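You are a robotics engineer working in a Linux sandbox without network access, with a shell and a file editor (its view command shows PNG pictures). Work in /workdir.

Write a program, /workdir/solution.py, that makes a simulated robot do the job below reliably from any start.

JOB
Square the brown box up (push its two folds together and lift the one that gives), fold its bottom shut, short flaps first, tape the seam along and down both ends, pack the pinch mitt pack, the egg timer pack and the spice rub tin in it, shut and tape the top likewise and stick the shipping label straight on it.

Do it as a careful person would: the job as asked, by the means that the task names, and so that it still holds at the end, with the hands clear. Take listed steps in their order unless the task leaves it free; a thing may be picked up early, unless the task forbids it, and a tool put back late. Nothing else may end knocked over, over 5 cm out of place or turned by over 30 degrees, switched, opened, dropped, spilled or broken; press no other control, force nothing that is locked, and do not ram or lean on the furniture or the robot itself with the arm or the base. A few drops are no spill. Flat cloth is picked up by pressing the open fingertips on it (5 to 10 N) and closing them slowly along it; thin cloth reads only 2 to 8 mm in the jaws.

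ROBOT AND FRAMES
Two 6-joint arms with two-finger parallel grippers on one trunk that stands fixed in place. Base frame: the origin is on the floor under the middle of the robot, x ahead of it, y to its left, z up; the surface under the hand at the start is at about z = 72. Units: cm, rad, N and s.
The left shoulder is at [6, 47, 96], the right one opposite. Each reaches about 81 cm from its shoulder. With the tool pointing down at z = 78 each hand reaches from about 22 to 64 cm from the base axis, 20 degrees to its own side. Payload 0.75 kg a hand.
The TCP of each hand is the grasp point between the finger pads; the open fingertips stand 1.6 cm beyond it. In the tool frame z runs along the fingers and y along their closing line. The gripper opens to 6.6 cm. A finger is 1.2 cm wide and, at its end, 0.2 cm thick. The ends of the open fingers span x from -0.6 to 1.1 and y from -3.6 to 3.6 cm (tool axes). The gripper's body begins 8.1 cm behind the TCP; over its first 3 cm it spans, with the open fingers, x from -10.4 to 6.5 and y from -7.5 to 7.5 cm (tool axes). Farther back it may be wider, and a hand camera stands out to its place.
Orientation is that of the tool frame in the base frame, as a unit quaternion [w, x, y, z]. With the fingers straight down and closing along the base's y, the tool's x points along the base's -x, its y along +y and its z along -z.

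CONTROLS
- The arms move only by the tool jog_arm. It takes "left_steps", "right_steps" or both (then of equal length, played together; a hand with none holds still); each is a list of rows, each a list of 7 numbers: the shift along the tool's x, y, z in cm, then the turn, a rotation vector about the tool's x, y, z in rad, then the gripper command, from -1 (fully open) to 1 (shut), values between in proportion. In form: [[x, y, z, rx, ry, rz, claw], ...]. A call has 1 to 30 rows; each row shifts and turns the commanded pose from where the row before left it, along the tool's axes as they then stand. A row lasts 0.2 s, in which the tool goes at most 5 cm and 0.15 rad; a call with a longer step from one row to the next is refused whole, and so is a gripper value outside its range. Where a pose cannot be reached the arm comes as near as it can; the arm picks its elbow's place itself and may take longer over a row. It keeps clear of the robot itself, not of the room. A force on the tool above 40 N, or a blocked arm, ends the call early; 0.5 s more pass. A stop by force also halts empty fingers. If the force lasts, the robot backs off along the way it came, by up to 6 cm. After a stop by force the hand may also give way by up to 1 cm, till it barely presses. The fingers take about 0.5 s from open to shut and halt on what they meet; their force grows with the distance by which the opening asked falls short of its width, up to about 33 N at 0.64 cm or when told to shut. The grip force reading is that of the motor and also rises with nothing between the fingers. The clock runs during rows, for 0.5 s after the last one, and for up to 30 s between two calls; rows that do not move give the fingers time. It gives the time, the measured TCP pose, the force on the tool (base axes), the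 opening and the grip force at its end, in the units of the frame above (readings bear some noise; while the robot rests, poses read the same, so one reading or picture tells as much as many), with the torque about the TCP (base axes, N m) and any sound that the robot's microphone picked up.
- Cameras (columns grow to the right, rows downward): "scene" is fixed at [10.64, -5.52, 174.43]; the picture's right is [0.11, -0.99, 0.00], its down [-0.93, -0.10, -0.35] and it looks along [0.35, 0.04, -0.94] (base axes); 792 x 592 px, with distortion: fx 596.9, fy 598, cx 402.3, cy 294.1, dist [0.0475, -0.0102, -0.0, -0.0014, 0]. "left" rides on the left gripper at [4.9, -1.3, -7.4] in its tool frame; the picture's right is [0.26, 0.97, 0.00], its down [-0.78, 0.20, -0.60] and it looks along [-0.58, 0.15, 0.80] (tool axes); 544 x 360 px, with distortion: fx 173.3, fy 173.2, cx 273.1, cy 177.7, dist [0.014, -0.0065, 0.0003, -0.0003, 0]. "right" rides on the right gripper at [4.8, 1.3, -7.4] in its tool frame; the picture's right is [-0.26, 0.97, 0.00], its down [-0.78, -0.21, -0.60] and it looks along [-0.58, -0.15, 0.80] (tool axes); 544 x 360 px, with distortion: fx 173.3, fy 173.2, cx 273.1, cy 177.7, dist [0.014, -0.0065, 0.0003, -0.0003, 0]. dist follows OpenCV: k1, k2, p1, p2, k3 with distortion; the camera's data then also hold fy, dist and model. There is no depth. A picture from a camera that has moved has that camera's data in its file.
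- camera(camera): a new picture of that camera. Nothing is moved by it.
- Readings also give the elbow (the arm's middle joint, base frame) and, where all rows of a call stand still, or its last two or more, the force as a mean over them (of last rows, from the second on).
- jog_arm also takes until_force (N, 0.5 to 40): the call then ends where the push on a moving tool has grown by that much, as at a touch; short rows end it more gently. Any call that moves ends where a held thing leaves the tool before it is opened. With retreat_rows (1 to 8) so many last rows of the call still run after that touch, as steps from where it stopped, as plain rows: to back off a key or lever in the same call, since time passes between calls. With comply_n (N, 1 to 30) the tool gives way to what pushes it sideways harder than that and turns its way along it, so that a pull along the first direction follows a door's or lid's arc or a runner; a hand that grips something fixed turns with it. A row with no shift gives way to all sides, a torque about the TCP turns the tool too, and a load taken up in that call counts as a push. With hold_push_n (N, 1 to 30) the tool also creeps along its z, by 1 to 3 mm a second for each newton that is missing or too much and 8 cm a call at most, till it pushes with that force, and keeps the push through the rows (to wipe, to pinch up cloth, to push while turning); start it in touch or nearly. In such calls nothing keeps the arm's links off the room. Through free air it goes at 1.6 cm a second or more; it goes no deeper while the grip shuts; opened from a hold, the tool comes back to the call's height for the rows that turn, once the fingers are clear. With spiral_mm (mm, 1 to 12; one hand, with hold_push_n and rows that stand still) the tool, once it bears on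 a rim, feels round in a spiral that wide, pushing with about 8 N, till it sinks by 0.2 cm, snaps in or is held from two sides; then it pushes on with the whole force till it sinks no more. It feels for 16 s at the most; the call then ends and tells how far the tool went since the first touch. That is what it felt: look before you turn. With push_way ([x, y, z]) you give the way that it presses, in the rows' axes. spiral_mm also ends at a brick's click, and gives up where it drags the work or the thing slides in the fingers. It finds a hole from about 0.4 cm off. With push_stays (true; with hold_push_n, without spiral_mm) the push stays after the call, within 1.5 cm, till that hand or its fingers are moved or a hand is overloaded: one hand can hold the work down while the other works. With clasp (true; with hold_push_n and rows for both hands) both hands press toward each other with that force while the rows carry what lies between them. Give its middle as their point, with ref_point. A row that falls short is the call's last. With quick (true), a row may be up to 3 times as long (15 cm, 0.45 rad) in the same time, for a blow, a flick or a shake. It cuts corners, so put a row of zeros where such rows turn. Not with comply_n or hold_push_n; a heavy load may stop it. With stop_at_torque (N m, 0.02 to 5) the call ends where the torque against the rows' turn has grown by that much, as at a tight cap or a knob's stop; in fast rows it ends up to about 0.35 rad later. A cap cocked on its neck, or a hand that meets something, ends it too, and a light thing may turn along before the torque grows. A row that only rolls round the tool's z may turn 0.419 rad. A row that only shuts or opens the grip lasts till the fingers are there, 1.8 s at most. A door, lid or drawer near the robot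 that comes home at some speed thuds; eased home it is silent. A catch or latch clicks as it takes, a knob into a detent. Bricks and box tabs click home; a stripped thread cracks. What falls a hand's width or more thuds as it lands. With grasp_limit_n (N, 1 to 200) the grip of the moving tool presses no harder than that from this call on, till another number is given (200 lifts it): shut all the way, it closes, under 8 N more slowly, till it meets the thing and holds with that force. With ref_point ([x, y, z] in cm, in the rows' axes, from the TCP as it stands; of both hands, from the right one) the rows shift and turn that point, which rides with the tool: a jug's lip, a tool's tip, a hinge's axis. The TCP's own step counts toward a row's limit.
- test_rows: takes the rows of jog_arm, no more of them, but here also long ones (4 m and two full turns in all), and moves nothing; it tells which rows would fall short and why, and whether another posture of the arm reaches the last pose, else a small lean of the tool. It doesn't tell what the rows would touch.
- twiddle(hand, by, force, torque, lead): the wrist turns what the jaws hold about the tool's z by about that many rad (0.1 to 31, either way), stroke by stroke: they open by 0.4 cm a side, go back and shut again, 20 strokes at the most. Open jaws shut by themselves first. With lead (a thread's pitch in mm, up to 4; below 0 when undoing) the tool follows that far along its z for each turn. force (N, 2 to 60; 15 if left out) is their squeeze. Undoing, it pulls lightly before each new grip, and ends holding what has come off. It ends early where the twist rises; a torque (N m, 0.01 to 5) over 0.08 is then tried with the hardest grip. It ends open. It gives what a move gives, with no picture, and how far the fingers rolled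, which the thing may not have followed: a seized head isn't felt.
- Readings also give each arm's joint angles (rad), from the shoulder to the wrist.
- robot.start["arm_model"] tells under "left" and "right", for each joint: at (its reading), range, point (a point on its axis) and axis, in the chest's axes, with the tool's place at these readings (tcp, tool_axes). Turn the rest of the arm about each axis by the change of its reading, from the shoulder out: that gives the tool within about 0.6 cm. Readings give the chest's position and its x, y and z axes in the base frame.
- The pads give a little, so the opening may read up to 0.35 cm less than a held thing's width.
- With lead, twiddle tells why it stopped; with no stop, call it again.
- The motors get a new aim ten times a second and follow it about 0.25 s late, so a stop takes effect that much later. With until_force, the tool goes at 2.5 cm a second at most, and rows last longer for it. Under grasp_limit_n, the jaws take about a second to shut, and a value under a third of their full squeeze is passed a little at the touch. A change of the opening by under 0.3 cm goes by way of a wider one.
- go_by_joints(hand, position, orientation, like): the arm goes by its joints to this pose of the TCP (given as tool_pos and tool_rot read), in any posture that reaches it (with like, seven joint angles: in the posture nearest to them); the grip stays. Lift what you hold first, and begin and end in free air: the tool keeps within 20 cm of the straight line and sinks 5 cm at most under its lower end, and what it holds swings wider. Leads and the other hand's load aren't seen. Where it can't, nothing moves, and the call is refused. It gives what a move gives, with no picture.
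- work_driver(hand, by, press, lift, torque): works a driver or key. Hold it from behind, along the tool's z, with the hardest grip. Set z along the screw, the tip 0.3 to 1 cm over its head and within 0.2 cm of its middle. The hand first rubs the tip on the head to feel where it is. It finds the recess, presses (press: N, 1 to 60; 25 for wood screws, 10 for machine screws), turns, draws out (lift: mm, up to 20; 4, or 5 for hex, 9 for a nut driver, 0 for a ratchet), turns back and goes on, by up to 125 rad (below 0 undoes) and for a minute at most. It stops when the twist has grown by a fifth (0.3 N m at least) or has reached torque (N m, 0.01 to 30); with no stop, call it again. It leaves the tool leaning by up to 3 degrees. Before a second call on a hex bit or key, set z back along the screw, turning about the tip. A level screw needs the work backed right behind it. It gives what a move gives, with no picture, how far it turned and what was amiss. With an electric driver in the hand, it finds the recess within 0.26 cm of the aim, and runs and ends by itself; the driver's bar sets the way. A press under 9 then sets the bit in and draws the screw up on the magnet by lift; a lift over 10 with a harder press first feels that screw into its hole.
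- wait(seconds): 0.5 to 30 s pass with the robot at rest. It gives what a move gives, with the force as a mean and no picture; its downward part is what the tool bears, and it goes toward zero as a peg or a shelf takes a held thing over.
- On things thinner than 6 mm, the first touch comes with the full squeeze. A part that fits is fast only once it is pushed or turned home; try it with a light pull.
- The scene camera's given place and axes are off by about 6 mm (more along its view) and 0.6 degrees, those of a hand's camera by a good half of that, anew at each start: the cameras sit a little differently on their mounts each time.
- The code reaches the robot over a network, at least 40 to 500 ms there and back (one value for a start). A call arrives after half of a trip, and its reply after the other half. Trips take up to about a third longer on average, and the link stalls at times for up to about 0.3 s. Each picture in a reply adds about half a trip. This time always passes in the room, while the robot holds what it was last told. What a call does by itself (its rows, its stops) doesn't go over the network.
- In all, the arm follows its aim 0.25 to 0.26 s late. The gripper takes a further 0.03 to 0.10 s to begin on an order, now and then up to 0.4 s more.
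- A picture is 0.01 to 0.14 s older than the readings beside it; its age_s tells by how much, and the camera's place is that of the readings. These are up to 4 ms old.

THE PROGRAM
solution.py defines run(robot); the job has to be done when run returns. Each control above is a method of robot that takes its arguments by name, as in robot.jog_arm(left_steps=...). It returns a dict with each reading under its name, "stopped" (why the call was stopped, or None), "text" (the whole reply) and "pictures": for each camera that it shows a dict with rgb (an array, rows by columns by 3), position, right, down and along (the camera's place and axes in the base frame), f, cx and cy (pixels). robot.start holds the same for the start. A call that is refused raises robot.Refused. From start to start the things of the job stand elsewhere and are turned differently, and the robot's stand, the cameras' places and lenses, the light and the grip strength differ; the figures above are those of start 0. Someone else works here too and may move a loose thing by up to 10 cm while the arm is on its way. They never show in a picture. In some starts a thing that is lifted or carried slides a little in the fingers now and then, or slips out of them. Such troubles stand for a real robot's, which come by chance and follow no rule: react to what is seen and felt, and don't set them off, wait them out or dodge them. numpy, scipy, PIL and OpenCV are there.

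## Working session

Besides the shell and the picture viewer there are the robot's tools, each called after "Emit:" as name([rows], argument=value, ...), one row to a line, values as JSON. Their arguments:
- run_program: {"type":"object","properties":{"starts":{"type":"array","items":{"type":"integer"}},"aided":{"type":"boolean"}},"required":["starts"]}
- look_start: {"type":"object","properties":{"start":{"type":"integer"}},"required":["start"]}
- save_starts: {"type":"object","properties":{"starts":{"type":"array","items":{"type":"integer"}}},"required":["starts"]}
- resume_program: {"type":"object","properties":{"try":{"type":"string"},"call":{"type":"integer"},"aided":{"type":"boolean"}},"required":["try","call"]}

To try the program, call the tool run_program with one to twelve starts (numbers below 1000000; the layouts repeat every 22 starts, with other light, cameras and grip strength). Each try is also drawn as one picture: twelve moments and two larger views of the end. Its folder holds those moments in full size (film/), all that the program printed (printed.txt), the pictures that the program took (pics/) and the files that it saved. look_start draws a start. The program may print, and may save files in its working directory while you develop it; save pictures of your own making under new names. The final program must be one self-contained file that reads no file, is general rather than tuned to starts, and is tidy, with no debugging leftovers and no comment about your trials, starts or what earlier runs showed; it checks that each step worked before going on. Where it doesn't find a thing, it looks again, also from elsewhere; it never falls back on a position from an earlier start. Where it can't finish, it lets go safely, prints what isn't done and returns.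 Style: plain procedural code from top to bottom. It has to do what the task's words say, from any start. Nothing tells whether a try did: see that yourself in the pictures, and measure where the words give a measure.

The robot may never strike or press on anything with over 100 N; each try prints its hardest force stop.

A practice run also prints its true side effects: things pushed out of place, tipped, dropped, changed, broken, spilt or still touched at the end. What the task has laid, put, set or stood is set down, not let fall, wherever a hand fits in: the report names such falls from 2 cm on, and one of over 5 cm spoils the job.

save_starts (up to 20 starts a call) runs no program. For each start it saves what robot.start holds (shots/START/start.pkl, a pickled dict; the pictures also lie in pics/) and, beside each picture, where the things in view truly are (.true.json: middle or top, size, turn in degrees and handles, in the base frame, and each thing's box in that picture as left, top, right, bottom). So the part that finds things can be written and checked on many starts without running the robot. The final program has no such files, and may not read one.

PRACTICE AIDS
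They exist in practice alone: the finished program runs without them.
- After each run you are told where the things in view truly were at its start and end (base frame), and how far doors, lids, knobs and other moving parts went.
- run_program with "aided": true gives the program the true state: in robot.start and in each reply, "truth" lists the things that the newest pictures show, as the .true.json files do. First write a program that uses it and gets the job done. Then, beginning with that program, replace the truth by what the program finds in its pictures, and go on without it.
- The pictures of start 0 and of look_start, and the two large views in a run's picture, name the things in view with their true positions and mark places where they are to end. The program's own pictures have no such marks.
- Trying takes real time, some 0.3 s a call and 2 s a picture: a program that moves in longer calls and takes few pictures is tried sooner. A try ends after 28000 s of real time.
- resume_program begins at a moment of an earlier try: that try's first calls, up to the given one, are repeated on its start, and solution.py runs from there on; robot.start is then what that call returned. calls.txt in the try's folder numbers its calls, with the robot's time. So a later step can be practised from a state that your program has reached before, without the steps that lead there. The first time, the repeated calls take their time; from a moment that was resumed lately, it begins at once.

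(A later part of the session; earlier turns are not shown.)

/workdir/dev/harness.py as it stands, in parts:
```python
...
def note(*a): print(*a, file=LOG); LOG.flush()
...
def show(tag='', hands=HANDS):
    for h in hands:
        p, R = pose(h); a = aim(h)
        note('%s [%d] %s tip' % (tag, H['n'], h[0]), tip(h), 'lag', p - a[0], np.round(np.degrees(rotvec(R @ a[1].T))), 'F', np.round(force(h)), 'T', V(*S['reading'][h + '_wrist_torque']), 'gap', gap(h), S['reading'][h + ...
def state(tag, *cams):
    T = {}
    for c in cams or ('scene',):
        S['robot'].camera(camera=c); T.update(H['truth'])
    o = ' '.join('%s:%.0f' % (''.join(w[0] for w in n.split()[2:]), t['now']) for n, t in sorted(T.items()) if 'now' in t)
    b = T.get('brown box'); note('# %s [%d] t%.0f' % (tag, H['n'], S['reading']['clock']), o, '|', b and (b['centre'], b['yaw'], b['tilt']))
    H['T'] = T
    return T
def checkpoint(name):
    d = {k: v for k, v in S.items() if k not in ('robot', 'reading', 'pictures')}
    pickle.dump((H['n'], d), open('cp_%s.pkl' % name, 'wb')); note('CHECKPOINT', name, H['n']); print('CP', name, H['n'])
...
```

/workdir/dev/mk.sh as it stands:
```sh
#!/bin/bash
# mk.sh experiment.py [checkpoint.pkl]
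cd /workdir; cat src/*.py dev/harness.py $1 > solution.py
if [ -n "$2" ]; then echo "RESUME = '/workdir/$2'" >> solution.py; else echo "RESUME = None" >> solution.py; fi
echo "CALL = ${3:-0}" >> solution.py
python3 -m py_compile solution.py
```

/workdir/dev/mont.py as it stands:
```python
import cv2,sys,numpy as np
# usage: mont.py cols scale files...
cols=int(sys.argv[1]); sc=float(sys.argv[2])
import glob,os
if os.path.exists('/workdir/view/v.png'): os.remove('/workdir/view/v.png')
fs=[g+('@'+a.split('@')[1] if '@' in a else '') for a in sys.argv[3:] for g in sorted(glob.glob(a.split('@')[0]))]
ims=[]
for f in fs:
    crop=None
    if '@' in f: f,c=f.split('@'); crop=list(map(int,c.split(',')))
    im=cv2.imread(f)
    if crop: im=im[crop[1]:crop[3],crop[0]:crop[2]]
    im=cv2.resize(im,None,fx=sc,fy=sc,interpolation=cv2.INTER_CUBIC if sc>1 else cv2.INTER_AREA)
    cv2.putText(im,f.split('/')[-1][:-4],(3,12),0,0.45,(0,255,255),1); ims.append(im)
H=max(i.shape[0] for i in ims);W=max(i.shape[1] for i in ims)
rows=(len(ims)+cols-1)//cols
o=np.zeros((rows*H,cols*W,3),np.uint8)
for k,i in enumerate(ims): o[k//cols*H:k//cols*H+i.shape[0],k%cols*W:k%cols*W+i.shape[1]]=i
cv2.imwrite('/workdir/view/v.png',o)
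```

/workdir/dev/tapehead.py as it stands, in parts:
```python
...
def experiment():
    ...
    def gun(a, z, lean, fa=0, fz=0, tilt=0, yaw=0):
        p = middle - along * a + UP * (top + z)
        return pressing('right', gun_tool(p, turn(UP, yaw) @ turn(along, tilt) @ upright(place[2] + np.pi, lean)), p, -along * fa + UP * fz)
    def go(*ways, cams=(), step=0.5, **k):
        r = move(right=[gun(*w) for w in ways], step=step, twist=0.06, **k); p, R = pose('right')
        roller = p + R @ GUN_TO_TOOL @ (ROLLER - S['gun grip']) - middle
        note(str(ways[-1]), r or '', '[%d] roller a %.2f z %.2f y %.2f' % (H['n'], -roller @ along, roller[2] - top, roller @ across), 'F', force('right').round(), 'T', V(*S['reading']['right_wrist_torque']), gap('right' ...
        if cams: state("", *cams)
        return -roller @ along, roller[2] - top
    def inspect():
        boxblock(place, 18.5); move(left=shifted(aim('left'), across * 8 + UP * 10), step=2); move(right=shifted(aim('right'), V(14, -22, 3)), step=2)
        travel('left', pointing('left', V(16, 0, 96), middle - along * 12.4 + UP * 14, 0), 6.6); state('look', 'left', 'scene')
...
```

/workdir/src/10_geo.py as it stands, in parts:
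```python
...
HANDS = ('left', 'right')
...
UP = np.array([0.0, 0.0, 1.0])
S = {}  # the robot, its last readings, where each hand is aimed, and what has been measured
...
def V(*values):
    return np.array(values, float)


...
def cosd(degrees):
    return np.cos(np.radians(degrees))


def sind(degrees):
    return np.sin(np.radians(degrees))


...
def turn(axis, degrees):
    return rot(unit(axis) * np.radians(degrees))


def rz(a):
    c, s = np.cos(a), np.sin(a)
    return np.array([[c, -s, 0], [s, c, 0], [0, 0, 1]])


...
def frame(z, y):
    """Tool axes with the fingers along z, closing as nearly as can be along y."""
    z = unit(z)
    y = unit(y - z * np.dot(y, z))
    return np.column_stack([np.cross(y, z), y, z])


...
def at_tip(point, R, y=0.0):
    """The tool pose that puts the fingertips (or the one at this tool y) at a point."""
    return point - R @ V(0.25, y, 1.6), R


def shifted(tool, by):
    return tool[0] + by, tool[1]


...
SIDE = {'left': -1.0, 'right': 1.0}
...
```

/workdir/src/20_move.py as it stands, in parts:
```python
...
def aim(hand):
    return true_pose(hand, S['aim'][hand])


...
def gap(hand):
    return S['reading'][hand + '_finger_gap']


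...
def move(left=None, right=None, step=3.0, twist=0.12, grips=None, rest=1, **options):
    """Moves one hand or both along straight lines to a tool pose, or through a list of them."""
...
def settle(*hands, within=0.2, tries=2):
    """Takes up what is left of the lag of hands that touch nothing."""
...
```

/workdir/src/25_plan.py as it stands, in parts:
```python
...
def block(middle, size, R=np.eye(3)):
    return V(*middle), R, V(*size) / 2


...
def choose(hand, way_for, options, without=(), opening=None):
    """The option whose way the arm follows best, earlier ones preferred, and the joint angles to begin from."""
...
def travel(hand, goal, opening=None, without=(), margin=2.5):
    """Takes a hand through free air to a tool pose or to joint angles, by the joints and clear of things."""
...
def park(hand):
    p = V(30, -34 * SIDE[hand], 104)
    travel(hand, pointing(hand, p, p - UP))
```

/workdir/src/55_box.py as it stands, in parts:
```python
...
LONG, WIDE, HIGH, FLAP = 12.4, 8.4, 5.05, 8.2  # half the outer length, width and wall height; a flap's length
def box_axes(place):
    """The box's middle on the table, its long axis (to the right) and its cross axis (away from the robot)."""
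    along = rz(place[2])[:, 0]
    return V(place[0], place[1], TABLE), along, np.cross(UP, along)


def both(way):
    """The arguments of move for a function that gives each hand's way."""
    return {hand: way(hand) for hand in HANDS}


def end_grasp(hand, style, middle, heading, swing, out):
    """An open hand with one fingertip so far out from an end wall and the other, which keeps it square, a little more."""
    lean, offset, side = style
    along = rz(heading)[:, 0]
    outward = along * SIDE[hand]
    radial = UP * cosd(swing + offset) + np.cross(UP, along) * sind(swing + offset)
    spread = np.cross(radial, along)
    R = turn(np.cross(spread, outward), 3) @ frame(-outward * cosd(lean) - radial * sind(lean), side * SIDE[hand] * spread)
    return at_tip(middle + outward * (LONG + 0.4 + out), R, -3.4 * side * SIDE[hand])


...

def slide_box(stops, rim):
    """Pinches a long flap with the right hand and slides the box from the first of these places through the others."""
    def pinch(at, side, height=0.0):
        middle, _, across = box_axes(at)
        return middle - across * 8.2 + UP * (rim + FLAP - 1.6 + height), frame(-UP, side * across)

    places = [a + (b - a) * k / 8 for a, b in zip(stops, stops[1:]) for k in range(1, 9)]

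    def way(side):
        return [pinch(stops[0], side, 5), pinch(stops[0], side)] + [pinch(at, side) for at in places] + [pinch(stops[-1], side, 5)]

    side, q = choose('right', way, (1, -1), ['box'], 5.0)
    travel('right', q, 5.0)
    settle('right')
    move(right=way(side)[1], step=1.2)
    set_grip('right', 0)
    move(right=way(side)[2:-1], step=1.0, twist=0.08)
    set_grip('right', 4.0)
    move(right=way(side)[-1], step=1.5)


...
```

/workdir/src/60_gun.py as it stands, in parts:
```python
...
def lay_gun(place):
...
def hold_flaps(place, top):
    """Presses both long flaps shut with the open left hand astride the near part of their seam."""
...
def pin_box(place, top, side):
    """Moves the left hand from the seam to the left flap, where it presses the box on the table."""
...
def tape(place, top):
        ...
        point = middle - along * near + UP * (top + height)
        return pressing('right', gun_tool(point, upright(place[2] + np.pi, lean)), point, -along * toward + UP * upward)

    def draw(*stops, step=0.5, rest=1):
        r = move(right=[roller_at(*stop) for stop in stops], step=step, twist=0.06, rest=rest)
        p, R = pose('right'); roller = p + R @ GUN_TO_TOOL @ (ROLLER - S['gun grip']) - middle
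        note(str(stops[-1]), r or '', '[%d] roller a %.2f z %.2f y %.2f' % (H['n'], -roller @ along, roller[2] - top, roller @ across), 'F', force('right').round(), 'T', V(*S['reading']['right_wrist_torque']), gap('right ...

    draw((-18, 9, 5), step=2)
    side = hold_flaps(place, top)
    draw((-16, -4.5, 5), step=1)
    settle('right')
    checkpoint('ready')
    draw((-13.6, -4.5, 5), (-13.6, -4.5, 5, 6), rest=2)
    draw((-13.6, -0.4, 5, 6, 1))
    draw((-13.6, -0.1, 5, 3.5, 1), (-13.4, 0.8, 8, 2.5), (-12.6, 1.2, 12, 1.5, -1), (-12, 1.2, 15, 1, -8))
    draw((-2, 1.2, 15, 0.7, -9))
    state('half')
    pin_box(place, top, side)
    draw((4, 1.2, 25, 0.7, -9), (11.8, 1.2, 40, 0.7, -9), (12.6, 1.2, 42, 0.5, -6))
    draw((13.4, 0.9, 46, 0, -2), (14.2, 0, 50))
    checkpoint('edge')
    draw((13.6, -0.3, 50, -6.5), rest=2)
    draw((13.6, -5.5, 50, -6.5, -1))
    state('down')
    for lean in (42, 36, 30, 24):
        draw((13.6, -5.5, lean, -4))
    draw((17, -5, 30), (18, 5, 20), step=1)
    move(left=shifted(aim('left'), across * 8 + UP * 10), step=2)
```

```bash
cd /workdir; dev/L 150 | grep -v '^#'; R=$(ls -d runs/* | tail -1); python3 dev/mont.py 6 0.8 "$R/*_scene.png@200,150,480,300"
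```

```text
runs/058_start3
(-11, 2.5, 15)  [192] roller a -10.96 z 2.56 y 0.19 F [18.  8. -6.] T [0.14 0.13 0.28] 1.37
    gun off [ 0.04 -1.02 -0.43] tilt 89 side true -1.3 model 0.2
(-11, 1.4, 15, 0, -13)  [194] roller a -10.55 z 1.40 y 0.01 F [ 3.  2. 14.] T [-0.85 -0.05 -0.27] 1.37
    gun off [ 0.05 -1.03 -0.43] tilt 89 side true -1.4 model 0.3
(-10.0, 1.4, 15, 0.5, -13, 0)  [196] roller a -9.56 z 1.41 y -0.23 F [13.  4.  5.] T [-0.16 -0.18  0.42] 1.37
    gun off [ 0.01 -1.05 -0.44] tilt 89 side true -1.4 model 0.2
(-8.8, 1.4, 15, 0.5, -13, 1)  [198] roller a -8.41 z 1.41 y -0.22 F [12.  6.  6.] T [-0.54 -0.21 -0.19] 1.37
    gun off [ 0.01 -0.98 -0.45] tilt 90 side true -0.7 model 0.9
(-7.6, 1.4, 15, 0.5, -13, 2)  [200] roller a -7.05 z 1.44 y -0.15 F [13.  5.  5.] T [-0.52 -0.22  0.17] 1.37
    gun off [ 0.02 -1.02 -0.47] tilt 91 side true 0.5 model 2.1
(-6.4, 1.4, 15, 0.5, -13, 3)  [202] roller a -6.11 z 1.49 y -0.15 F [11.  5.  6.] T [-0.68 -0.26 -0.17] 1.37
    gun off [ 0.   -1.02 -0.41] tilt 92 side true 1.7 model 3.2
(-5.2, 1.4, 15, 0.5, -13, 4)  [204] roller a -4.75 z 1.55 y -0.06 F [12.  4.  6.] T [-0.51 -0.24  0.16] 1.37
    gun off [ 0.06 -0.93 -0.45] tilt 93 side true 2.7 model 4.1
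(-4.0, 1.4, 15, 0.5, -13, 5)  [206] roller a -3.50 z 1.58 y -0.15 F [10.  5.  6.] T [-0.54 -0.23 -0.14] 1.37
    gun off [ 0.05 -0.96 -0.46] tilt 93 side true 3.4 model 4.8
(-2.8000000000000007, 1.4, 15, 0.5, -13, 6)  [208] roller a -2.37 z 1.63 y -0.04 F [10.  5.  7.] T [-0.65 -0.23 -0.15] 1.37
    gun off [ 0.05 -0.93 -0.49] tilt 95 side true 4.6 model 5.9
(-1.5999999999999996, 1.4, 15, 0.5, -13, 7)  [210] roller a -1.11 z 1.67 y -0.09 F [11.  6.  7.] T [-0.54 -0.25 -0.1 ] 1.37
    gun off [ 0.06 -0.92 -0.51] tilt 96 side true 5.5 model 6.9
(-0.4, 1.4, 15, 0.5, -13, 8)  [215] roller a -0.07 z 1.73 y 0.07 F [10.  5.  8.] T [-0.53 -0.26 -0.12] 1.37
    gun off [ 0.07 -0.9  -0.52] tilt 97 side true 6.8 model 8.2
   call 217 ['heard: rip']
(0.7999999999999999, 1.4, 15, 0.5, -13, 7)  [217] roller a 1.12 z 1.69 y 0.05 F [10.  4.  6.] T [-0.12 -0.32  0.38] 1.37
    gun off [ 0.04 -0.95 -0.5 ] tilt 96 side true 6.2 model 7.5
   call 219 ['heard: rip']
(2.0, 1.4, 15, 0.5, -13, 6)  [219] roller a 2.38 z 1.65 y 0.12 F [9. 3. 4.] T [ 0.01 -0.3   0.32] 1.37
    gun off [ 0.08 -0.88 -0.5 ] tilt 95 side true 5.0 model 6.5
(3.1999999999999997, 1.4, 15, 0.5, -13, 5)  [221] roller a 3.82 z 1.60 y 0.21 F [9. 5. 2.] T [ 0.12 -0.22  0.3 ] 1.37
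    gun off [ 0.1  -0.9  -0.48] tilt 94 side true 3.8 model 5.3
   call 223 ['heard: rip']
(4.3999999999999995, 1.4, 15, 0.5, -13, 4)  [223] roller a 4.90 z 1.57 y 0.14 F [5. 3. 4.] T [-0.06 -0.21  0.09] 1.37
    gun off [ 0.05 -0.94 -0.46] tilt 93 side true 2.7 model 4.5
(5.6, 1.4, 15, 0.5, -13, 3)  [225] roller a 5.96 z 1.53 y 0.07 F [8. 4. 5.] T [-0.14 -0.24  0.37] 1.37
    gun off [ 0.07 -0.87 -0.44] tilt 92 side true 1.9 model 3.6
   call 227 ['heard: rip']
(6.799999999999999, 1.4, 15, 0.5, -13, 2)  [227] roller a 7.29 z 1.50 y 0.18 F [10.  5.  5.] T [-0.24 -0.21  0.41] 1.37
    gun off [ 0.01 -0.86 -0.52] tilt 91 side true 0.5 model 2.4
   call 229 ['heard: rip']
(8.0, 1.4, 15, 0.5, -13, 1)  [229] roller a 8.64 z 1.44 y 0.10 F [10.  6.  4.] T [ 0.03 -0.19  0.37] 1.37
    gun off [ 0.1  -0.9  -0.47] tilt 90 side true -0.7 model 1.2
```

View /workdir/view/v.png

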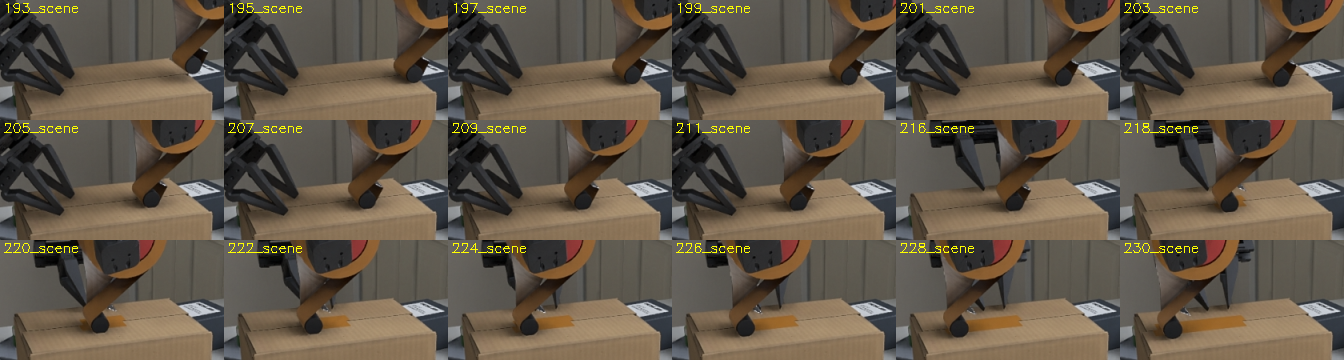

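```bash
cd /workdir; cat dev/tapehead.py - > dev/e32.py <<'E'
    go((-16, 3, 15), (-11, 2.5, 15), step=1)
    for lean, f, a in ((15, 7, -11), (15, 22, -11), (22, 12, -11), (30, 12, -11), (30, 12, -7), (5, 12, -7), (22, 12, -7)):
        note('TEST', lean, f)
        move(right=gun(a, 2.2, lean), step=2)
        go((a, 1.4, lean, 0, -f), (a + 3, 1.4, lean, 0.5, -f))
        move(right=gun(a - 3, 14, lean), step=2); state('')
E
dev/mk.sh dev/e32.py runs/056_start3/cp_ready.pkl
```

```text
(no output)
```

Emit:
resume_program(try="056_start3", call=191)

```text
start 3: the program ran to its end; ended at 505 s after 29 calls; force stops 0; side effects: parcel back bottom is still touched; parcel front bottom is still touched; parcel gun is still touched; picture: runs/059_start3/film.png
truly, at the start (base frame, cm): brown box middle [39.9, -10.8, 72.2], turned -73.0 degrees; pinch mitt pack middle [47.4, 15.0, 74.4], turned 37.0 degrees; brown box inside top [35.6, -12.2, 80.3], turned -73.0 degrees; egg timer pack middle [41.5, 21.8, 74.2], turned 41.0 degrees; spice rub tin middle [35.5, 28.8, 74.4], turned 41.0 degrees; shipping label middle [66.6, 18.4, 79.5], turned -83.0 degrees; brown box left bottom flap middle [30.3, -9.6, 72.8], turned to 0.0 degrees (shut 90.0, open 0.0); prize tray middle [41.5, 21.8, 72.4], turned 41.0 degrees; brown box left wall middle [38.7, -7.0, 72.8], turned to 2.0 degrees (shut 90.0, open 0.0); brown box front bottom flap middle [31.2, -13.6, 72.2], turned to 0.0 degrees (shut 90.0, open 0.0); brown box left top flap middle [47.0, -4.4, 72.8], turned to 0.0 degrees (shut 90.0, open 0.0); brown box front top flap middle [48.6, -8.1, 72.2], turned to 0.0 degrees (shut 90.0, open 0.0); brown box back bottom flap middle [35.9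, -28.8, 73.1], turned to 0.0 degrees (shut 90.0, open 0.0); brown box back wall middle [44.7, -26.1, 73.1], turned to 178.0 degrees (shut 90.0, open 0.0); brown box back top flap middle [53.4, -23.4, 73.1], turned to 0.0 degrees (shut 90.0, open 0.0); brown box right bottom flap middle [37.5, -32.5, 72.5], turned to -0.0 degrees (shut 90.0, open 0.0)
truly, at the end (base frame, cm): brown box middle [37.0, -19.9, 85.1], turned -4.0 degrees; brown box inside top [37.6, -11.8, 89.6], turned -4.0 degrees; spice rub tin middle [35.2, 30.6, 74.4], turned 42.0 degrees; shipping label middle [66.6, 18.4, 79.5], turned -83.0 degrees; brown box left bottom flap middle [29.8, -11.4, 89.7], turned to 91.9 degrees (shut 90.0, open 0.0); brown box front bottom flap middle [37.3, -15.9, 90.2], turned to 90.3 degrees (shut 90.0, open 0.0); brown box back bottom flap middle [38.5, -7.7, 90.2], turned to 90.3 degrees (shut 90.0, open 0.0); brown box left wall middle [25.8, -10.9, 85.1], turned to 87.6 degrees (shut 90.0, open 0.0); red tape gun middle [47.3, -13.8, 119.3], turned -9.0 degrees; brown box right bottom flap middle [46.0, -12.2, 89.7], turned to 91.9 degrees (shut 90.0, open 0.0); brown box left top flap middle [25.8, -10.9, 76.4], turned to 1.0 degrees (shut 90.0, open 0.0); brown box front top flap middle [37.0, -19.9, 76.0], turned to 0.6 degrees (shut 90.0, open 0.0); brown box right wall middle [50.1, -12.6, 85.1], turned to 87.6 degrees (shut 90.0, open 0.0); brown box right top flap middle [50.1, -12.7, 76.4], turned to -0.0 degrees (shut 90.0, open 0.0); prize tray middle [41.4, 23.9, 72.4], turned 43.0 degrees
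truly, parts that move: brown box left bottom flap turns from 90 (shut) to 0 (open) degrees: 0 at the start, 0 to 91.9 on the way, 91.9 at the end; brown box left wall turns from 90 (shut) to 0 (open) degrees: 2 at the start, 2 to 87.6 on the way, 87.6 at the end; brown box front bottom flap turns from 90 (shut) to 0 (open) degrees: 0 at the start, 0 to 90.4 on the way, 90.3 at the end; brown box left top flap turns from 90 (shut) to 0 (open) degrees: 0 at the start, 0 to 1.1 on the way, 1 at the end; brown box front top flap turns from 90 (shut) to 0 (open) degrees: 0 at the start, 0 to 0.6 on the way, 0.6 at the end; brown box back bottom flap turns from 90 (shut) to 0 (open) degrees: 0 at the start, 0 to 90.3 on the way, 90.3 at the end; brown box back wall turns from 90 (shut) to 0 (open) degrees: 178 at the start, 178 to 178 on the way, 178 at the end; brown box back top flap turns from 90 (shut) to 0 (open) degrees: 0 at the start, 0 to 0 on the way, 0 at the end
```

```bash
cd /workdir; dev/L 150 | grep -v '^#'; R=$(ls -d runs/* | tail -1); python3 dev/mont.py 4 1.1 "$R/*_scene.png@200,150,480,300"
```

```text
runs/059_start3
(-11, 2.5, 15)  [192] roller a -10.96 z 2.56 y 0.19 F [18.  8. -6.] T [0.14 0.13 0.28] 1.37
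TEST 15 7
   call 194 ['heard: rip, rip']
(-8, 1.4, 15, 0.5, -7)  [194] roller a -7.75 z 1.41 y 0.14 F [14.  5. -0.] T [-0.06 -0.08  0.37] 1.37
   call 195 ['heard: rip, snap']
TEST 15 22
(-8, 1.4, 15, 0.5, -22)  [198] roller a -7.37 z 1.41 y -0.23 F [ 9.  3. 11.] T [-0.31 -0.36  0.09] 1.37
TEST 22 12
   call 202 ['heard: rip']
(-8, 1.4, 22, 0.5, -12)  [202] roller a -7.29 z 1.43 y -0.01 F [12.  5.  5.] T [-0.13 -0.31  0.39] 1.37
   call 203 ['heard: snap']
TEST 30 12
   call 206 ['heard: rip']
(-8, 1.4, 30, 0.5, -12)  [206] roller a -7.32 z 1.37 y -0.01 F [11.  4.  4.] T [-0.07 -0.6   0.43] 1.38
   call 207 ['heard: snap']
TEST 30 12
(-4, 1.4, 30, 0.5, -12)  [210] roller a -3.23 z 1.36 y -0.04 F [10.  5.  5.] T [-0.12 -0.61  0.31] 1.35
TEST 5 12
(-4, 1.4, 5, 0.5, -12)  [214] roller a -3.89 z 1.40 y -0.10 F [13.  4.  4.] T [-0.12  0.03  0.39] 1.35
TEST 22 12
(-4, 1.4, 22, 0.5, -12)  [218] roller a -3.33 z 1.40 y -0.04 F [11.  4.  5.] T [-0.06 -0.37  0.43] 1.35
```

View /workdir/view/v.png

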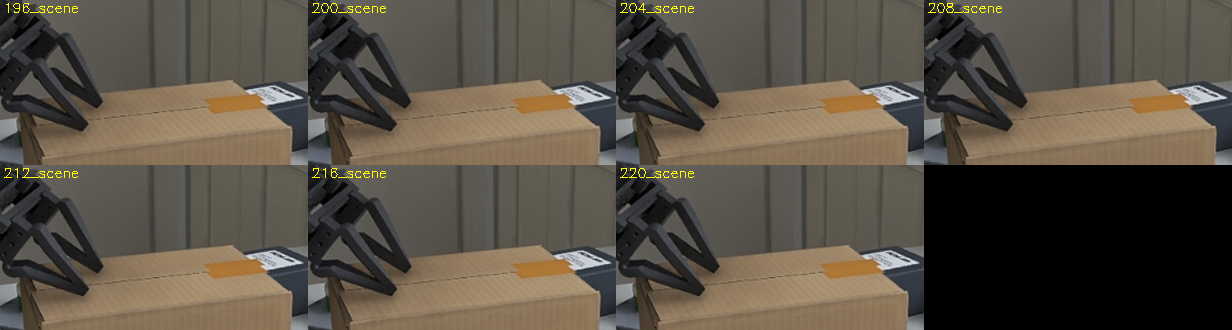

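```bash
cd /workdir
cat dev/tapehead.py - > dev/e31.py <<'E'
    go((-13.6, -4.5, 5), (-13.6, -4.5, 5, 6), rest=2)
    lift = -0.8 - go((-13.6, -0.8, 5, 6, 2))[1]
    go((-13.4, 0.2 + lift, 5, 5, 2), (-12.9, 1.0 + lift, 8, 4, 2), (-12.3, 1.7 + lift, 12, 1.5, 2), (-11.5, 1.7 + lift, 15, 0.5, 0))
    go((-11.5, 1.4, 15, 0.5, -7))
    for a in (-8, -5, -2): go((a, 1.4, 15, 0.5, -7))
    pin_box(place, top, -1)
    go((2, 1.4, 18, 0.5, -7)); go((6, 1.4, 22, 0.5, -7)); go((10.8, 1.4, 25, 0.5, -7), cams=['scene']); go((11.8, 1.4, 30, 0.5, -6))
    go((12.8, 0.9, 40, 0, -3), (13.6, -0.3, 50))
    checkpoint('edge')
    go((13.4, -0.9, 50, -4.5), rest=2)
    go((13.4, -3, 50, -4.5, -1));  go((13.4, -5.5, 50, -4.5, -1), cams=['scene'])
    go((13.6, -5.5, 38, -3)); go((13.6, -5.5, 30, -3)); go((17, -5, 30), cams=['scene']); go((18, 5, 20), step=1)
    inspect()
E
dev/mk.sh dev/e31.py runs/056_start3/cp_ready.pkl
```

```text
(no output)
```

Emit:
resume_program(try="056_start3", call=191)

```text
start 3: the program ran to its end; ended at 512 s after 30 calls; force stops 0; side effects: parcel gun is still touched; picture: runs/060_start3/film.png
truly, at the start (base frame, cm): brown box middle [39.9, -10.8, 72.2], turned -73.0 degrees; pinch mitt pack middle [47.4, 15.0, 74.4], turned 37.0 degrees; brown box inside top [35.6, -12.2, 80.3], turned -73.0 degrees; egg timer pack middle [41.5, 21.8, 74.2], turned 41.0 degrees; spice rub tin middle [35.5, 28.8, 74.4], turned 41.0 degrees; shipping label middle [66.6, 18.4, 79.5], turned -83.0 degrees; brown box left bottom flap middle [30.3, -9.6, 72.8], turned to 0.0 degrees (shut 90.0, open 0.0); prize tray middle [41.5, 21.8, 72.4], turned 41.0 degrees; brown box left wall middle [38.7, -7.0, 72.8], turned to 2.0 degrees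 (shut 90.0, open 0.0); brown box front bottom flap middle [31.2, -13.6, 72.2], turned to 0.0 degrees (shut 90.0, open 0.0); brown box left top flap middle [47.0, -4.4, 72.8], turned to 0.0 degrees (shut 90.0, open 0.0); brown box front top flap middle [48.6, -8.1, 72.2], turned to 0.0 degrees (shut 90.0, open 0.0); brown box back bottom flap middle [35.9, -28.8, 73.1], turned to 0.0 degrees (shut 90.0, open 0.0); brown box back wall middle [44.7, -26.1, 73.1], turned to 178.0 degrees (shut 90.0, open 0.0); brown box back top flap middle [53.4, -23.4, 73.1], turned to 0.0 degrees (shut 90.0, open 0.0); brown box right bottom flap middle [37.5, -32.5, 72.5], turned to -0.0 degrees (shut 90.0, open 0.0)
truly, at the end (base frame, cm): brown box middle [37.0, -19.9, 85.1], turned -4.0 degrees; brown box inside top [37.6, -11.8, 89.6], turned -4.0 degrees; spice rub tin middle [35.2, 30.6, 74.4], turned 42.0 degrees; shipping label middle [66.6, 18.4, 79.5], turned -83.0 degrees; red tape gun middle [33.8, -33.5, 113.1], turned -7.0 degrees; brown box left wall middle [25.8, -10.9, 85.1], turned to 87.6 degrees (shut 90.0, open 0.0); brown box left bottom flap middle [29.8, -11.4, 89.7], turned to 91.8 degrees (shut 90.0, open 0.0); brown box left top flap middle [25.8, -10.9, 76.4], turned to 1.0 degrees (shut 90.0, open 0.0); brown box back bottom flap middle [38.5, -7.7, 90.2], turned to 90.3 degrees (shut 90.0, open 0.0); brown box back wall middle [38.8, -3.7, 85.1], turned to 92.4 degrees (shut 90.0, open 0.0); brown box front bottom flap middle [37.3, -15.9, 90.2], turned to 90.2 degrees (shut 90.0, open 0.0); brown box back top flap middle [38.8, -3.8, 76.0], turned to 2.0 degrees (shut 90.0, open 0.0); brown box right bottom flap middle [46.0, -12.2, 89.7], turned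 to 91.9 degrees (shut 90.0, open 0.0); brown box front top flap middle [37.0, -19.9, 76.0], turned to 0.6 degrees (shut 90.0, open 0.0); brown box right wall middle [50.1, -12.6, 85.1], turned to 87.6 degrees (shut 90.0, open 0.0); brown box right top flap middle [50.1, -12.7, 76.4], turned to -0.0 degrees (shut 90.0, open 0.0)
truly, parts that move: brown box left bottom flap turns from 90 (shut) to 0 (open) degrees: 0 at the start, 0 to 91.8 on the way, 91.8 at the end; brown box left wall turns from 90 (shut) to 0 (open) degrees: 2 at the start, 2 to 87.6 on the way, 87.6 at the end; brown box front bottom flap turns from 90 (shut) to 0 (open) degrees: 0 at the start, 0 to 90.3 on the way, 90.2 at the end; brown box left top flap turns from 90 (shut) to 0 (open) degrees: 0 at the start, 0 to 1.1 on the way, 1 at the end; brown box front top flap turns from 90 (shut) to 0 (open) degrees: 0 at the start, 0 to 0.6 on the way, 0.6 at the end; brown box back bottom flap turns from 90 (shut) to 0 (open) degrees: 0 at the start, 0 to 90.3 on the way, 90.3 at the end; brown box back wall turns from 90 (shut) to 0 (open) degrees: 178 at the start, 92.4 to 178 on the way, 92.4 at the end; brown box back top flap turns from 90 (shut) to 0 (open) degrees: 0 at the start, 0 to 2 on the way, 2 at the end
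CP edge 207
```

```bash
cd /workdir; dev/L 150 | grep -v '^#'; R=$(ls -d runs/* | tail -1); python3 dev/mont.py 4 1.1 "$R/*_scene.png@160,150,460,400" $R/*_left.png@100,0,400,250
```

```text
runs/060_start3
   call 192 ['heard: rip']
(-13.6, -4.5, 5, 6)  [192] roller a -13.13 z -4.47 y 0.20 F [11.  1. -6.] T [-0.1  -1.09 -0.09] 1.42
   call 193 ['heard: rip']
(-13.6, -0.8, 5, 6, 2)  [193] roller a -13.04 z -0.77 y 0.54 F [  9.  -0. -13.] T [ 0.39 -0.98  0.43] 1.44
   call 194 ['heard: rip']
(-11.5, np.float64(1.6700641717109703), 15, 0.5, 0)  [194] roller a -11.24 z 1.75 y 0.23 F [18.  7. -6.] T [0.16 0.13 0.32] 1.37
(-11.5, 1.4, 15, 0.5, -7)  [195] roller a -11.01 z 1.41 y 0.23 F [4. 2. 7.] T [-0.4  -0.12 -0.15] 1.37
(-8, 1.4, 15, 0.5, -7)  [196] roller a -7.67 z 1.43 y 0.02 F [15.  5. -1.] T [ 0.08 -0.08  0.38] 1.37
(-5, 1.4, 15, 0.5, -7)  [197] roller a -4.63 z 1.44 y -0.02 F [14.  5. -1.] T [ 0.1  -0.11  0.41] 1.37
(-2, 1.4, 15, 0.5, -7)  [198] roller a -1.71 z 1.47 y -0.01 F [13.  6. -0.] T [ 0.1  -0.11  0.4 ] 1.37
   call 202 ['heard: snap, rip, rip']
(2, 1.4, 18, 0.5, -7)  [202] roller a 2.50 z 1.47 y 0.12 F [12.  7. -1.] T [ 0.13 -0.14  0.41] 1.37
   call 203 ['heard: rip, rip']
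(6, 1.4, 22, 0.5, -7)  [203] roller a 6.45 z 1.50 y 0.14 F [10.  7. -0.] T [ 0.02 -0.18  0.25] 1.37
   call 204 ['heard: rip, rip']
(10.8, 1.4, 25, 0.5, -7)  [204] roller a 11.27 z 1.53 y 0.06 F [ 6.  5. -2.] T [ 0.4  -0.19  0.24] 1.37
(11.8, 1.4, 30, 0.5, -6)  [206] roller a 13.25 z 0.94 y -0.18 F [ 4.  6. -3.] T [0.36 0.24 0.12] 1.37
(13.6, -0.3, 50)  [207] roller a 13.92 z -0.16 y 0.25 F [1. 1. 4.] T [-0.19  0.41 -0.03] 1.37
CHECKPOINT edge 207
   call 208 ['heard: rip']
(13.4, -0.9, 50, -4.5)  [208] roller a 13.55 z -0.49 y 0.30 F [-6.  2.  4.] T [-0.1   1.13 -0.28] 1.41
   call 209 ['heard: rip']
(13.4, -3, 50, -4.5, -1)  [209] roller a 13.56 z -2.93 y 0.15 F [-4.  1.  4.] T [-0.09  1.05 -0.21] 1.42
   call 210 ['heard: rip']
(13.4, -5.5, 50, -4.5, -1)  [210] roller a 13.58 z -5.44 y 0.15 F [-5.  1.  4.] T [-0.11  1.04 -0.09] 1.42
   call 212 ['heard: snap']
(13.6, -5.5, 38, -3)  [212] roller a 13.62 z -5.33 y 0.13 F [ -5.   1. -16.] T [ 0.42  0.86 -0.2 ] 1.41
(13.6, -5.5, 30, -3)  [213] roller a 13.87 z -4.76 y 0.63 F [ -7.   1. -11.] T [ 0.44  0.78 -0.15] 1.41
(17, -5, 30)  [214] roller a 16.70 z -4.68 y 0.07 F [  6.  10. -11.] T [0.48 0.19 0.14] 1.38
(18, 5, 20)  [216] roller a 17.88 z 4.90 y -0.08 F [  3.   1. -11.] T [0.29 0.07 0.14] 1.38
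```

View /workdir/view/v.png

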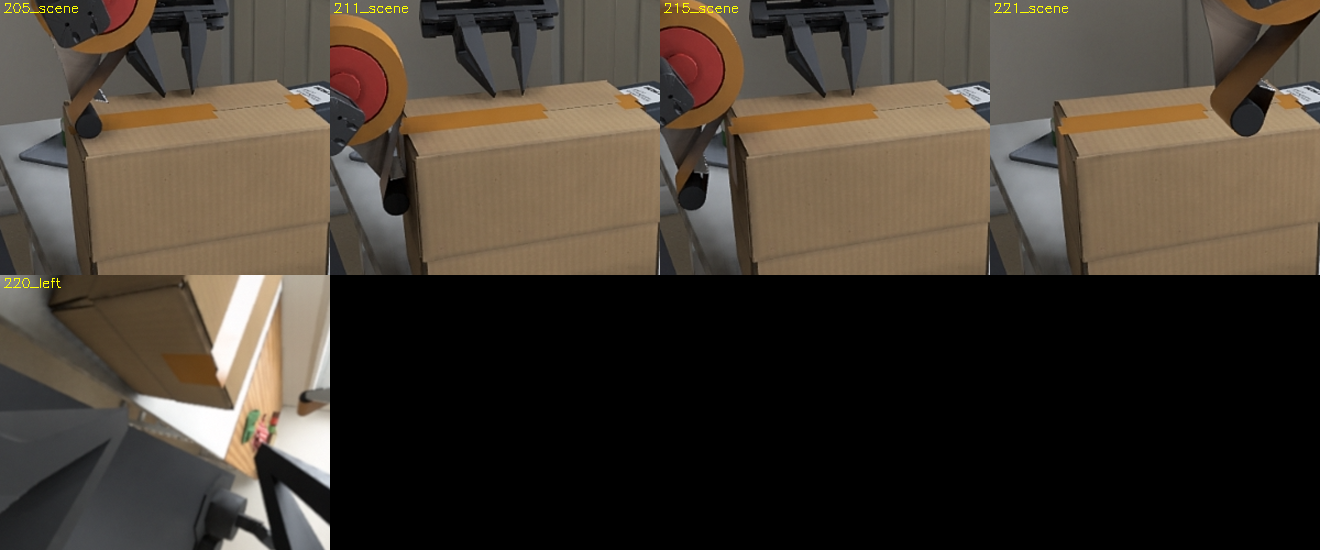

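```bash
cd /workdir
sed -i 's/p = middle - along \* a + UP \* (top + z)/p = middle - along * a + UP * (top + z + 0.2) + across * 1.4/' dev/tapehead.py
cat dev/tapehead.py - > dev/e31.py <<'E'
    go((-15, -4.5, 5)); go((-13.6, -4.5, 5), (-13.6, -4.5, 5, 6), rest=2)
    lift = -0.6 - go((-13.6, -0.8, 5, 6, 2))[1]
    go((-13.4, 0.2 + lift, 5, 5, 2), (-12.9, 1.0 + lift, 8, 4, 2), (-12.3, 1.5 + lift, 12, 1.5, 2), (-11.5, 1.5 + lift, 15, 0.5, 0))
    go((-11.5, 1.2, 15, 0.5, -11))
    go((-2, 1.2, 15, 0.5, -11))
    pin_box(place, top, -1)
    go((10.5, 1.2, 25, 0.5, -11), cams=['scene']); go((11.5, 1.2, 30, 0.5, -7))
    go((12.8, 0.7, 40, 0, -3), (13.6, -0.5, 50))
    go((13.6, -1, 50, -6), rest=2)
    go((13.6, -5.5, 50, -6, -1), cams=['scene'])
    go((13.6, -5.5, 34, -3)); go((17, -5, 30), cams=['scene']); go((18, 5, 20), step=1); checkpoint('taped')
    inspect()
E
dev/mk.sh dev/e31.py runs/056_start3/cp_ready.pkl
```

```text
(no output)
```

Emit:
resume_program(try="056_start3", call=191)

```text
start 3: the program ran to its end; ended at 506 s after 26 calls; force stops 0; side effects: parcel gun is still touched; picture: runs/061_start3/film.png
truly, at the start (base frame, cm): brown box middle [39.9, -10.8, 72.2], turned -73.0 degrees; pinch mitt pack middle [47.4, 15.0, 74.4], turned 37.0 degrees; brown box inside top [35.6, -12.2, 80.3], turned -73.0 degrees; egg timer pack middle [41.5, 21.8, 74.2], turned 41.0 degrees; spice rub tin middle [35.5, 28.8, 74.4], turned 41.0 degrees; shipping label middle [66.6, 18.4, 79.5], turned -83.0 degrees; brown box left bottom flap middle [30.3, -9.6, 72.8], turned to 0.0 degrees (shut 90.0, open 0.0); prize tray middle [41.5, 21.8, 72.4], turned 41.0 degrees; brown box left wall middle [38.7, -7.0, 72.8], turned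 to 2.0 degrees (shut 90.0, open 0.0); brown box front bottom flap middle [31.2, -13.6, 72.2], turned to 0.0 degrees (shut 90.0, open 0.0); brown box left top flap middle [47.0, -4.4, 72.8], turned to 0.0 degrees (shut 90.0, open 0.0); brown box front top flap middle [48.6, -8.1, 72.2], turned to 0.0 degrees (shut 90.0, open 0.0); brown box back bottom flap middle [35.9, -28.8, 73.1], turned to 0.0 degrees (shut 90.0, open 0.0); brown box back wall middle [44.7, -26.1, 73.1], turned to 178.0 degrees (shut 90.0, open 0.0); brown box back top flap middle [53.4, -23.4, 73.1], turned to 0.0 degrees (shut 90.0, open 0.0); brown box right bottom flap middle [37.5, -32.5, 72.5], turned to -0.0 degrees (shut 90.0, open 0.0)
truly, at the end (base frame, cm): brown box middle [37.0, -20.0, 85.1], turned -4.0 degrees; brown box inside top [37.6, -11.8, 89.6], turned -4.0 degrees; spice rub tin middle [35.2, 30.6, 74.4], turned 42.0 degrees; shipping label middle [66.6, 18.4, 79.5], turned -83.0 degrees; red tape gun middle [33.8, -32.4, 113.3], turned -7.0 degrees; brown box left wall middle [25.8, -11.0, 85.1], turned to 87.6 degrees (shut 90.0, open 0.0); brown box left bottom flap middle [29.8, -11.4, 89.7], turned to 91.8 degrees (shut 90.0, open 0.0); brown box back bottom flap middle [38.5, -7.8, 90.2], turned to 90.3 degrees (shut 90.0, open 0.0); brown box left top flap middle [25.8, -11.0, 76.4], turned to 1.0 degrees (shut 90.0, open 0.0); brown box back wall middle [38.8, -3.7, 85.1], turned to 92.4 degrees (shut 90.0, open 0.0); brown box front bottom flap middle [37.3, -15.9, 90.2], turned to 90.2 degrees (shut 90.0, open 0.0); brown box back top flap middle [38.8, -3.8, 76.0], turned to 1.9 degrees (shut 90.0, open 0.0); brown box right bottom flap middle [46.0, -12.3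, 89.7], turned to 92.0 degrees (shut 90.0, open 0.0); brown box front top flap middle [37.0, -19.9, 76.0], turned to 0.5 degrees (shut 90.0, open 0.0); brown box right wall middle [50.1, -12.7, 85.1], turned to 87.6 degrees (shut 90.0, open 0.0); brown box right top flap middle [50.1, -12.7, 76.4], turned to -0.0 degrees (shut 90.0, open 0.0)
truly, parts that move: brown box left bottom flap turns from 90 (shut) to 0 (open) degrees: 0 at the start, 0 to 91.8 on the way, 91.8 at the end; brown box left wall turns from 90 (shut) to 0 (open) degrees: 2 at the start, 2 to 87.6 on the way, 87.6 at the end; brown box front bottom flap turns from 90 (shut) to 0 (open) degrees: 0 at the start, 0 to 90.3 on the way, 90.2 at the end; brown box left top flap turns from 90 (shut) to 0 (open) degrees: 0 at the start, 0 to 1.1 on the way, 1 at the end; brown box front top flap turns from 90 (shut) to 0 (open) degrees: 0 at the start, 0 to 0.5 on the way, 0.5 at the end; brown box back bottom flap turns from 90 (shut) to 0 (open) degrees: 0 at the start, 0 to 90.4 on the way, 90.3 at the end; brown box back wall turns from 90 (shut) to 0 (open) degrees: 178 at the start, 92.4 to 178 on the way, 92.4 at the end; brown box back top flap turns from 90 (shut) to 0 (open) degrees: 0 at the start, 0 to 1.9 on the way, 1.9 at the end
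CP taped 212
```

```bash
cd /workdir; dev/L 150 | grep -v '^#'; R=$(ls -d runs/* | tail -1); python3 dev/mont.py 4 1.1 "$R/*_scene.png@160,150,460,400" $R/*_left.png@100,0,400,250
```

```text
runs/061_start3
(-15, -4.5, 5)  [192] roller a -14.89 z -4.42 y 1.55 F [23.  9. -8.] T [0.16 0.07 0.35] 1.37
   call 193 ['heard: rip']
(-13.6, -4.5, 5, 6)  [193] roller a -13.27 z -4.38 y 1.52 F [16.  4. -6.] T [-0.17 -1.09 -0.01] 1.38
   call 194 ['heard: rip']
(-13.6, -0.8, 5, 6, 2)  [194] roller a -13.03 z -0.46 y 1.82 F [ 10.   0. -13.] T [ 0.38 -1.    0.36] 1.44
   call 195 ['heard: rip']
(-11.5, np.float64(1.3614878880263972), 15, 0.5, 0)  [195] roller a -11.21 z 1.58 y 1.72 F [19.  9. -5.] T [0.16 0.1  0.29] 1.37
(-11.5, 1.2, 15, 0.5, -11)  [196] roller a -11.08 z 1.45 y 1.67 F [ 0. -1.  8.] T [-0.11 -0.32  0.4 ] 1.37
   call 197 ['heard: rip, rip, rip']
(-2, 1.2, 15, 0.5, -11)  [197] roller a -1.33 z 1.46 y 1.24 F [13.  5.  2.] T [ 0.07 -0.15  0.41] 1.37
   call 201 ['heard: rip, rip']
   call 202 ['heard: rip, rip']
(10.5, 1.2, 25, 0.5, -11)  [202] roller a 11.27 z 1.51 y 1.46 F [7. 6. 5.] T [ 0.02 -0.47  0.39] 1.37
(11.5, 1.2, 30, 0.5, -7)  [204] roller a 12.05 z 1.51 y 1.46 F [8. 9. 0.] T [ 0.09 -0.36  0.36] 1.37
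(13.6, -0.5, 50)  [205] roller a 13.90 z -0.11 y 1.62 F [0. 1. 4.] T [-0.14  0.44 -0.11] 1.37
   call 206 ['heard: rip']
(13.6, -1, 50, -6)  [206] roller a 13.39 z -0.36 y 1.39 F [-5.  2.  4.] T [-0.03  1.18 -0.13] 1.45
   call 207 ['heard: rip']
(13.6, -5.5, 50, -6, -1)  [207] roller a 13.40 z -5.02 y 1.39 F [-5.  3.  4.] T [-0.08  1.22 -0.22] 1.46
   call 209 ['heard: snap']
(13.6, -5.5, 34, -3)  [209] roller a 13.51 z -4.83 y 1.62 F [ -5.  -0. -13.] T [ 0.18  0.74 -0.23] 1.46
(17, -5, 30)  [210] roller a 16.92 z -4.51 y 1.69 F [  6.  12. -11.] T [0.33 0.14 0.07] 1.37
(18, 5, 20)  [212] roller a 17.93 z 5.17 y 1.36 F [  2.   2. -13.] T [0.46 0.25 0.18] 1.37
CHECKPOINT taped 212
```

View /workdir/view/v.png

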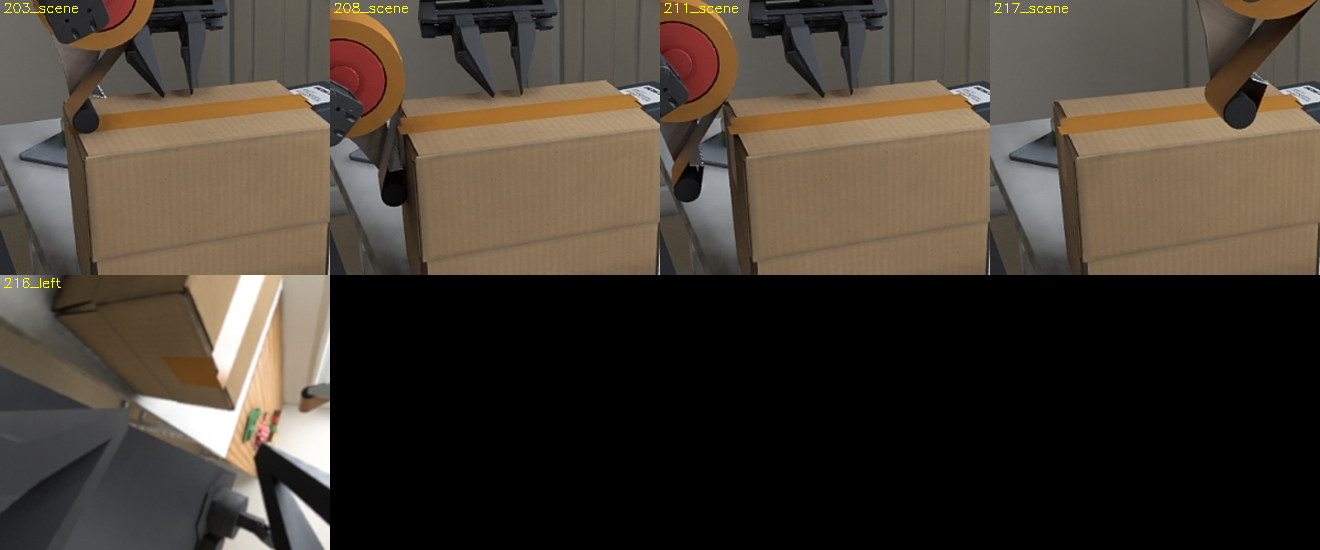

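```bash
cd /workdir
python3 - <<'E'
s=open('src/60_gun.py').read()
a=s.index("    draw((-18, 9, 5), step=2)")
s=s[:a]+'''    draw((-18, 9, 5), step=2)
    side = hold_flaps(place, top)
    draw((-16, -4.5, 5), step=1)
    settle('right')
    checkpoint('ready')
    draw((-13.6, -4.5, 5), (-13.6, -4.5, 5, 6), rest=2)
    lag = -0.8 - draw((-13.6, -0.8, 5, 6, 2))[1]
    draw((-13.4, 0.2 + lag, 5, 5, 2), (-12.9, 1.0 + lag, 8, 4, 2), (-12.3, 1.6 + lag, 12, 1.5, 2), (-11.5, 1.6 + lag, 15, 0.5))
    draw((-11.5, 1.2, 15, 0.5, -11), (-2, 1.2, 15, 0.5, -11))
    pin_box(place, top, side)
    draw((10.5, 1.2, 25, 0.5, -11), (11.5, 1.2, 30, 0.5, -7))
    draw((12.8, 0.7, 40, 0, -3), (13.6, -0.5, 50))
    draw((13.6, -1, 50, -6), (13.6, -5.5, 50, -6, -1))
    draw((13.6, -5.5, 34, -3))
    draw((17, -5, 30), (18, 5, 20), step=1)
    move(left=shifted(aim('left'), across * 8 + UP * 10), step=2)
'''
s=s.replace("gap('right'))\n\n    draw((-18","gap('right'))\n        return -roller @ along, roller[2] - top\n\n    draw((-18")
open('src/60_gun.py','w').write(s)
s=open('src/55_box.py').read()
a=s.index("def end_grasp"); b=s.index("def slide_box")
s=s[:a]+'''def wall_grasp(hand, style, point, heading, swing, out):
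    """An open hand with one fingertip so far out from a point and the other, which keeps the wall square, a little more."""
    lean, offset, side = style
    along = rz(heading)[:, 0]
    outward = along * SIDE[hand]
    radial = UP * cosd(swing + offset) + np.cross(UP, along) * sind(swing + offset)
    spread = np.cross(radial, along)
    R = turn(np.cross(spread, outward), 3) @ frame(-outward * cosd(lean) - radial * sind(lean), side * SIDE[hand] * spread)
    return at_tip(point + outward * out, R, -3.4 * side * SIDE[hand])


def quarter_turn(place, goal, half, start, end, near, low=0.0):
    """Clasps the box from both sides, lets it swing near side up as it rises, and sets it down at goal.

    The clasped walls are half from its middle. start and end tell how far it reaches below the middle before
    and after; the fingertips are that much nearer and lower than the middle, so that it hangs straight under them.
    """
    def stop(angle, lift, out):
        at = place + (goal - place) * angle / 90
        middle, _, across = box_axes(at)
        height = (start - low) * cosd(angle) + (end + near) * sind(angle)
        point = middle - across * np.interp(angle, (0, 90), (near, low)) + UP * (height + lift)
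        return point, at[2], angle - 45, half + 0.4 + out

    top = np.hypot(start - low, end + near) - end - near + 1.5
    stops = [stop(0, 0, 2), stop(0, 0, -1.3)] + [stop(angle, 1.5, -1.3) for angle in range(10, 61, 10)]
    stops += [stop(75, top + 0.3, -1.3), stop(90, top, -1.3), stop(90, -0.2, -1.3), stop(90, -0.2, 2.5)]
    styles = [(lean, offset, side) for lean in (40, 48, 32, 24) for offset in (0, -12, 12) for side in (1, -1)]
    ways = {}
    for hand in HANDS:
        def way(style):
            return [wall_grasp(hand, style, *stop) for stop in stops]
        style, q = choose(hand, way, styles, ['box'], 6.6)
        travel(hand, q, 6.6)
        ways[hand] = way(style)
    settle(*HANDS)
    for i, j, step in ((1, 2, 0.6), (2, 5, 1), (5, 8, 1), (8, 10, 1), (10, 11, 0.6), (11, 12, 0.6)):
        move(**both(lambda hand: ways[hand][i:j]), step=step, twist=0.1)
        show('turn'); state('turn%d' % j)


'''+s[b:]
open('src/55_box.py','w').write(s)
E
cat > dev/e33.py <<'E'
def boxblock(place, size=(24.8, 16.8, 18.5), off=0): S['room']['box'] = [block(V(*place[:2], 72 + size[2] / 2) + off * rz(place[2])[:, 0], size, rz(place[2]))]
def experiment():
    place = V(37.6, -11.8, np.radians(-4)); gun = V(42.2, -50.3, np.radians(-7)); boxblock(place)
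    S['room']['tray'] = [block((41.4, 23.9, 74.2), (17, 29, 4.4), rz(np.radians(43)))]
    move(left=shifted(aim('left'), V(0, 8, 10)), step=2); park('left'); lay_gun(gun); checkpoint('laid')
    goal = V(41, -16, 0); q = V(0, 0, -np.pi / 2)
    quarter_turn(place + q, goal + q, WIDE, HIGH + FLAP + 0.1, LONG, 8, 1.35); checkpoint('end')
    boxblock(goal, (18.6, 16.8, 24.8), -4)
    quarter_turn(goal + q, V(38, -20, 0) + q, WIDE, LONG, HIGH + 0.4, 3.5); checkpoint('up')
E
dev/mk.sh dev/e33.py runs/061_start3/cp_taped.pkl
```

```text
(no output)
```

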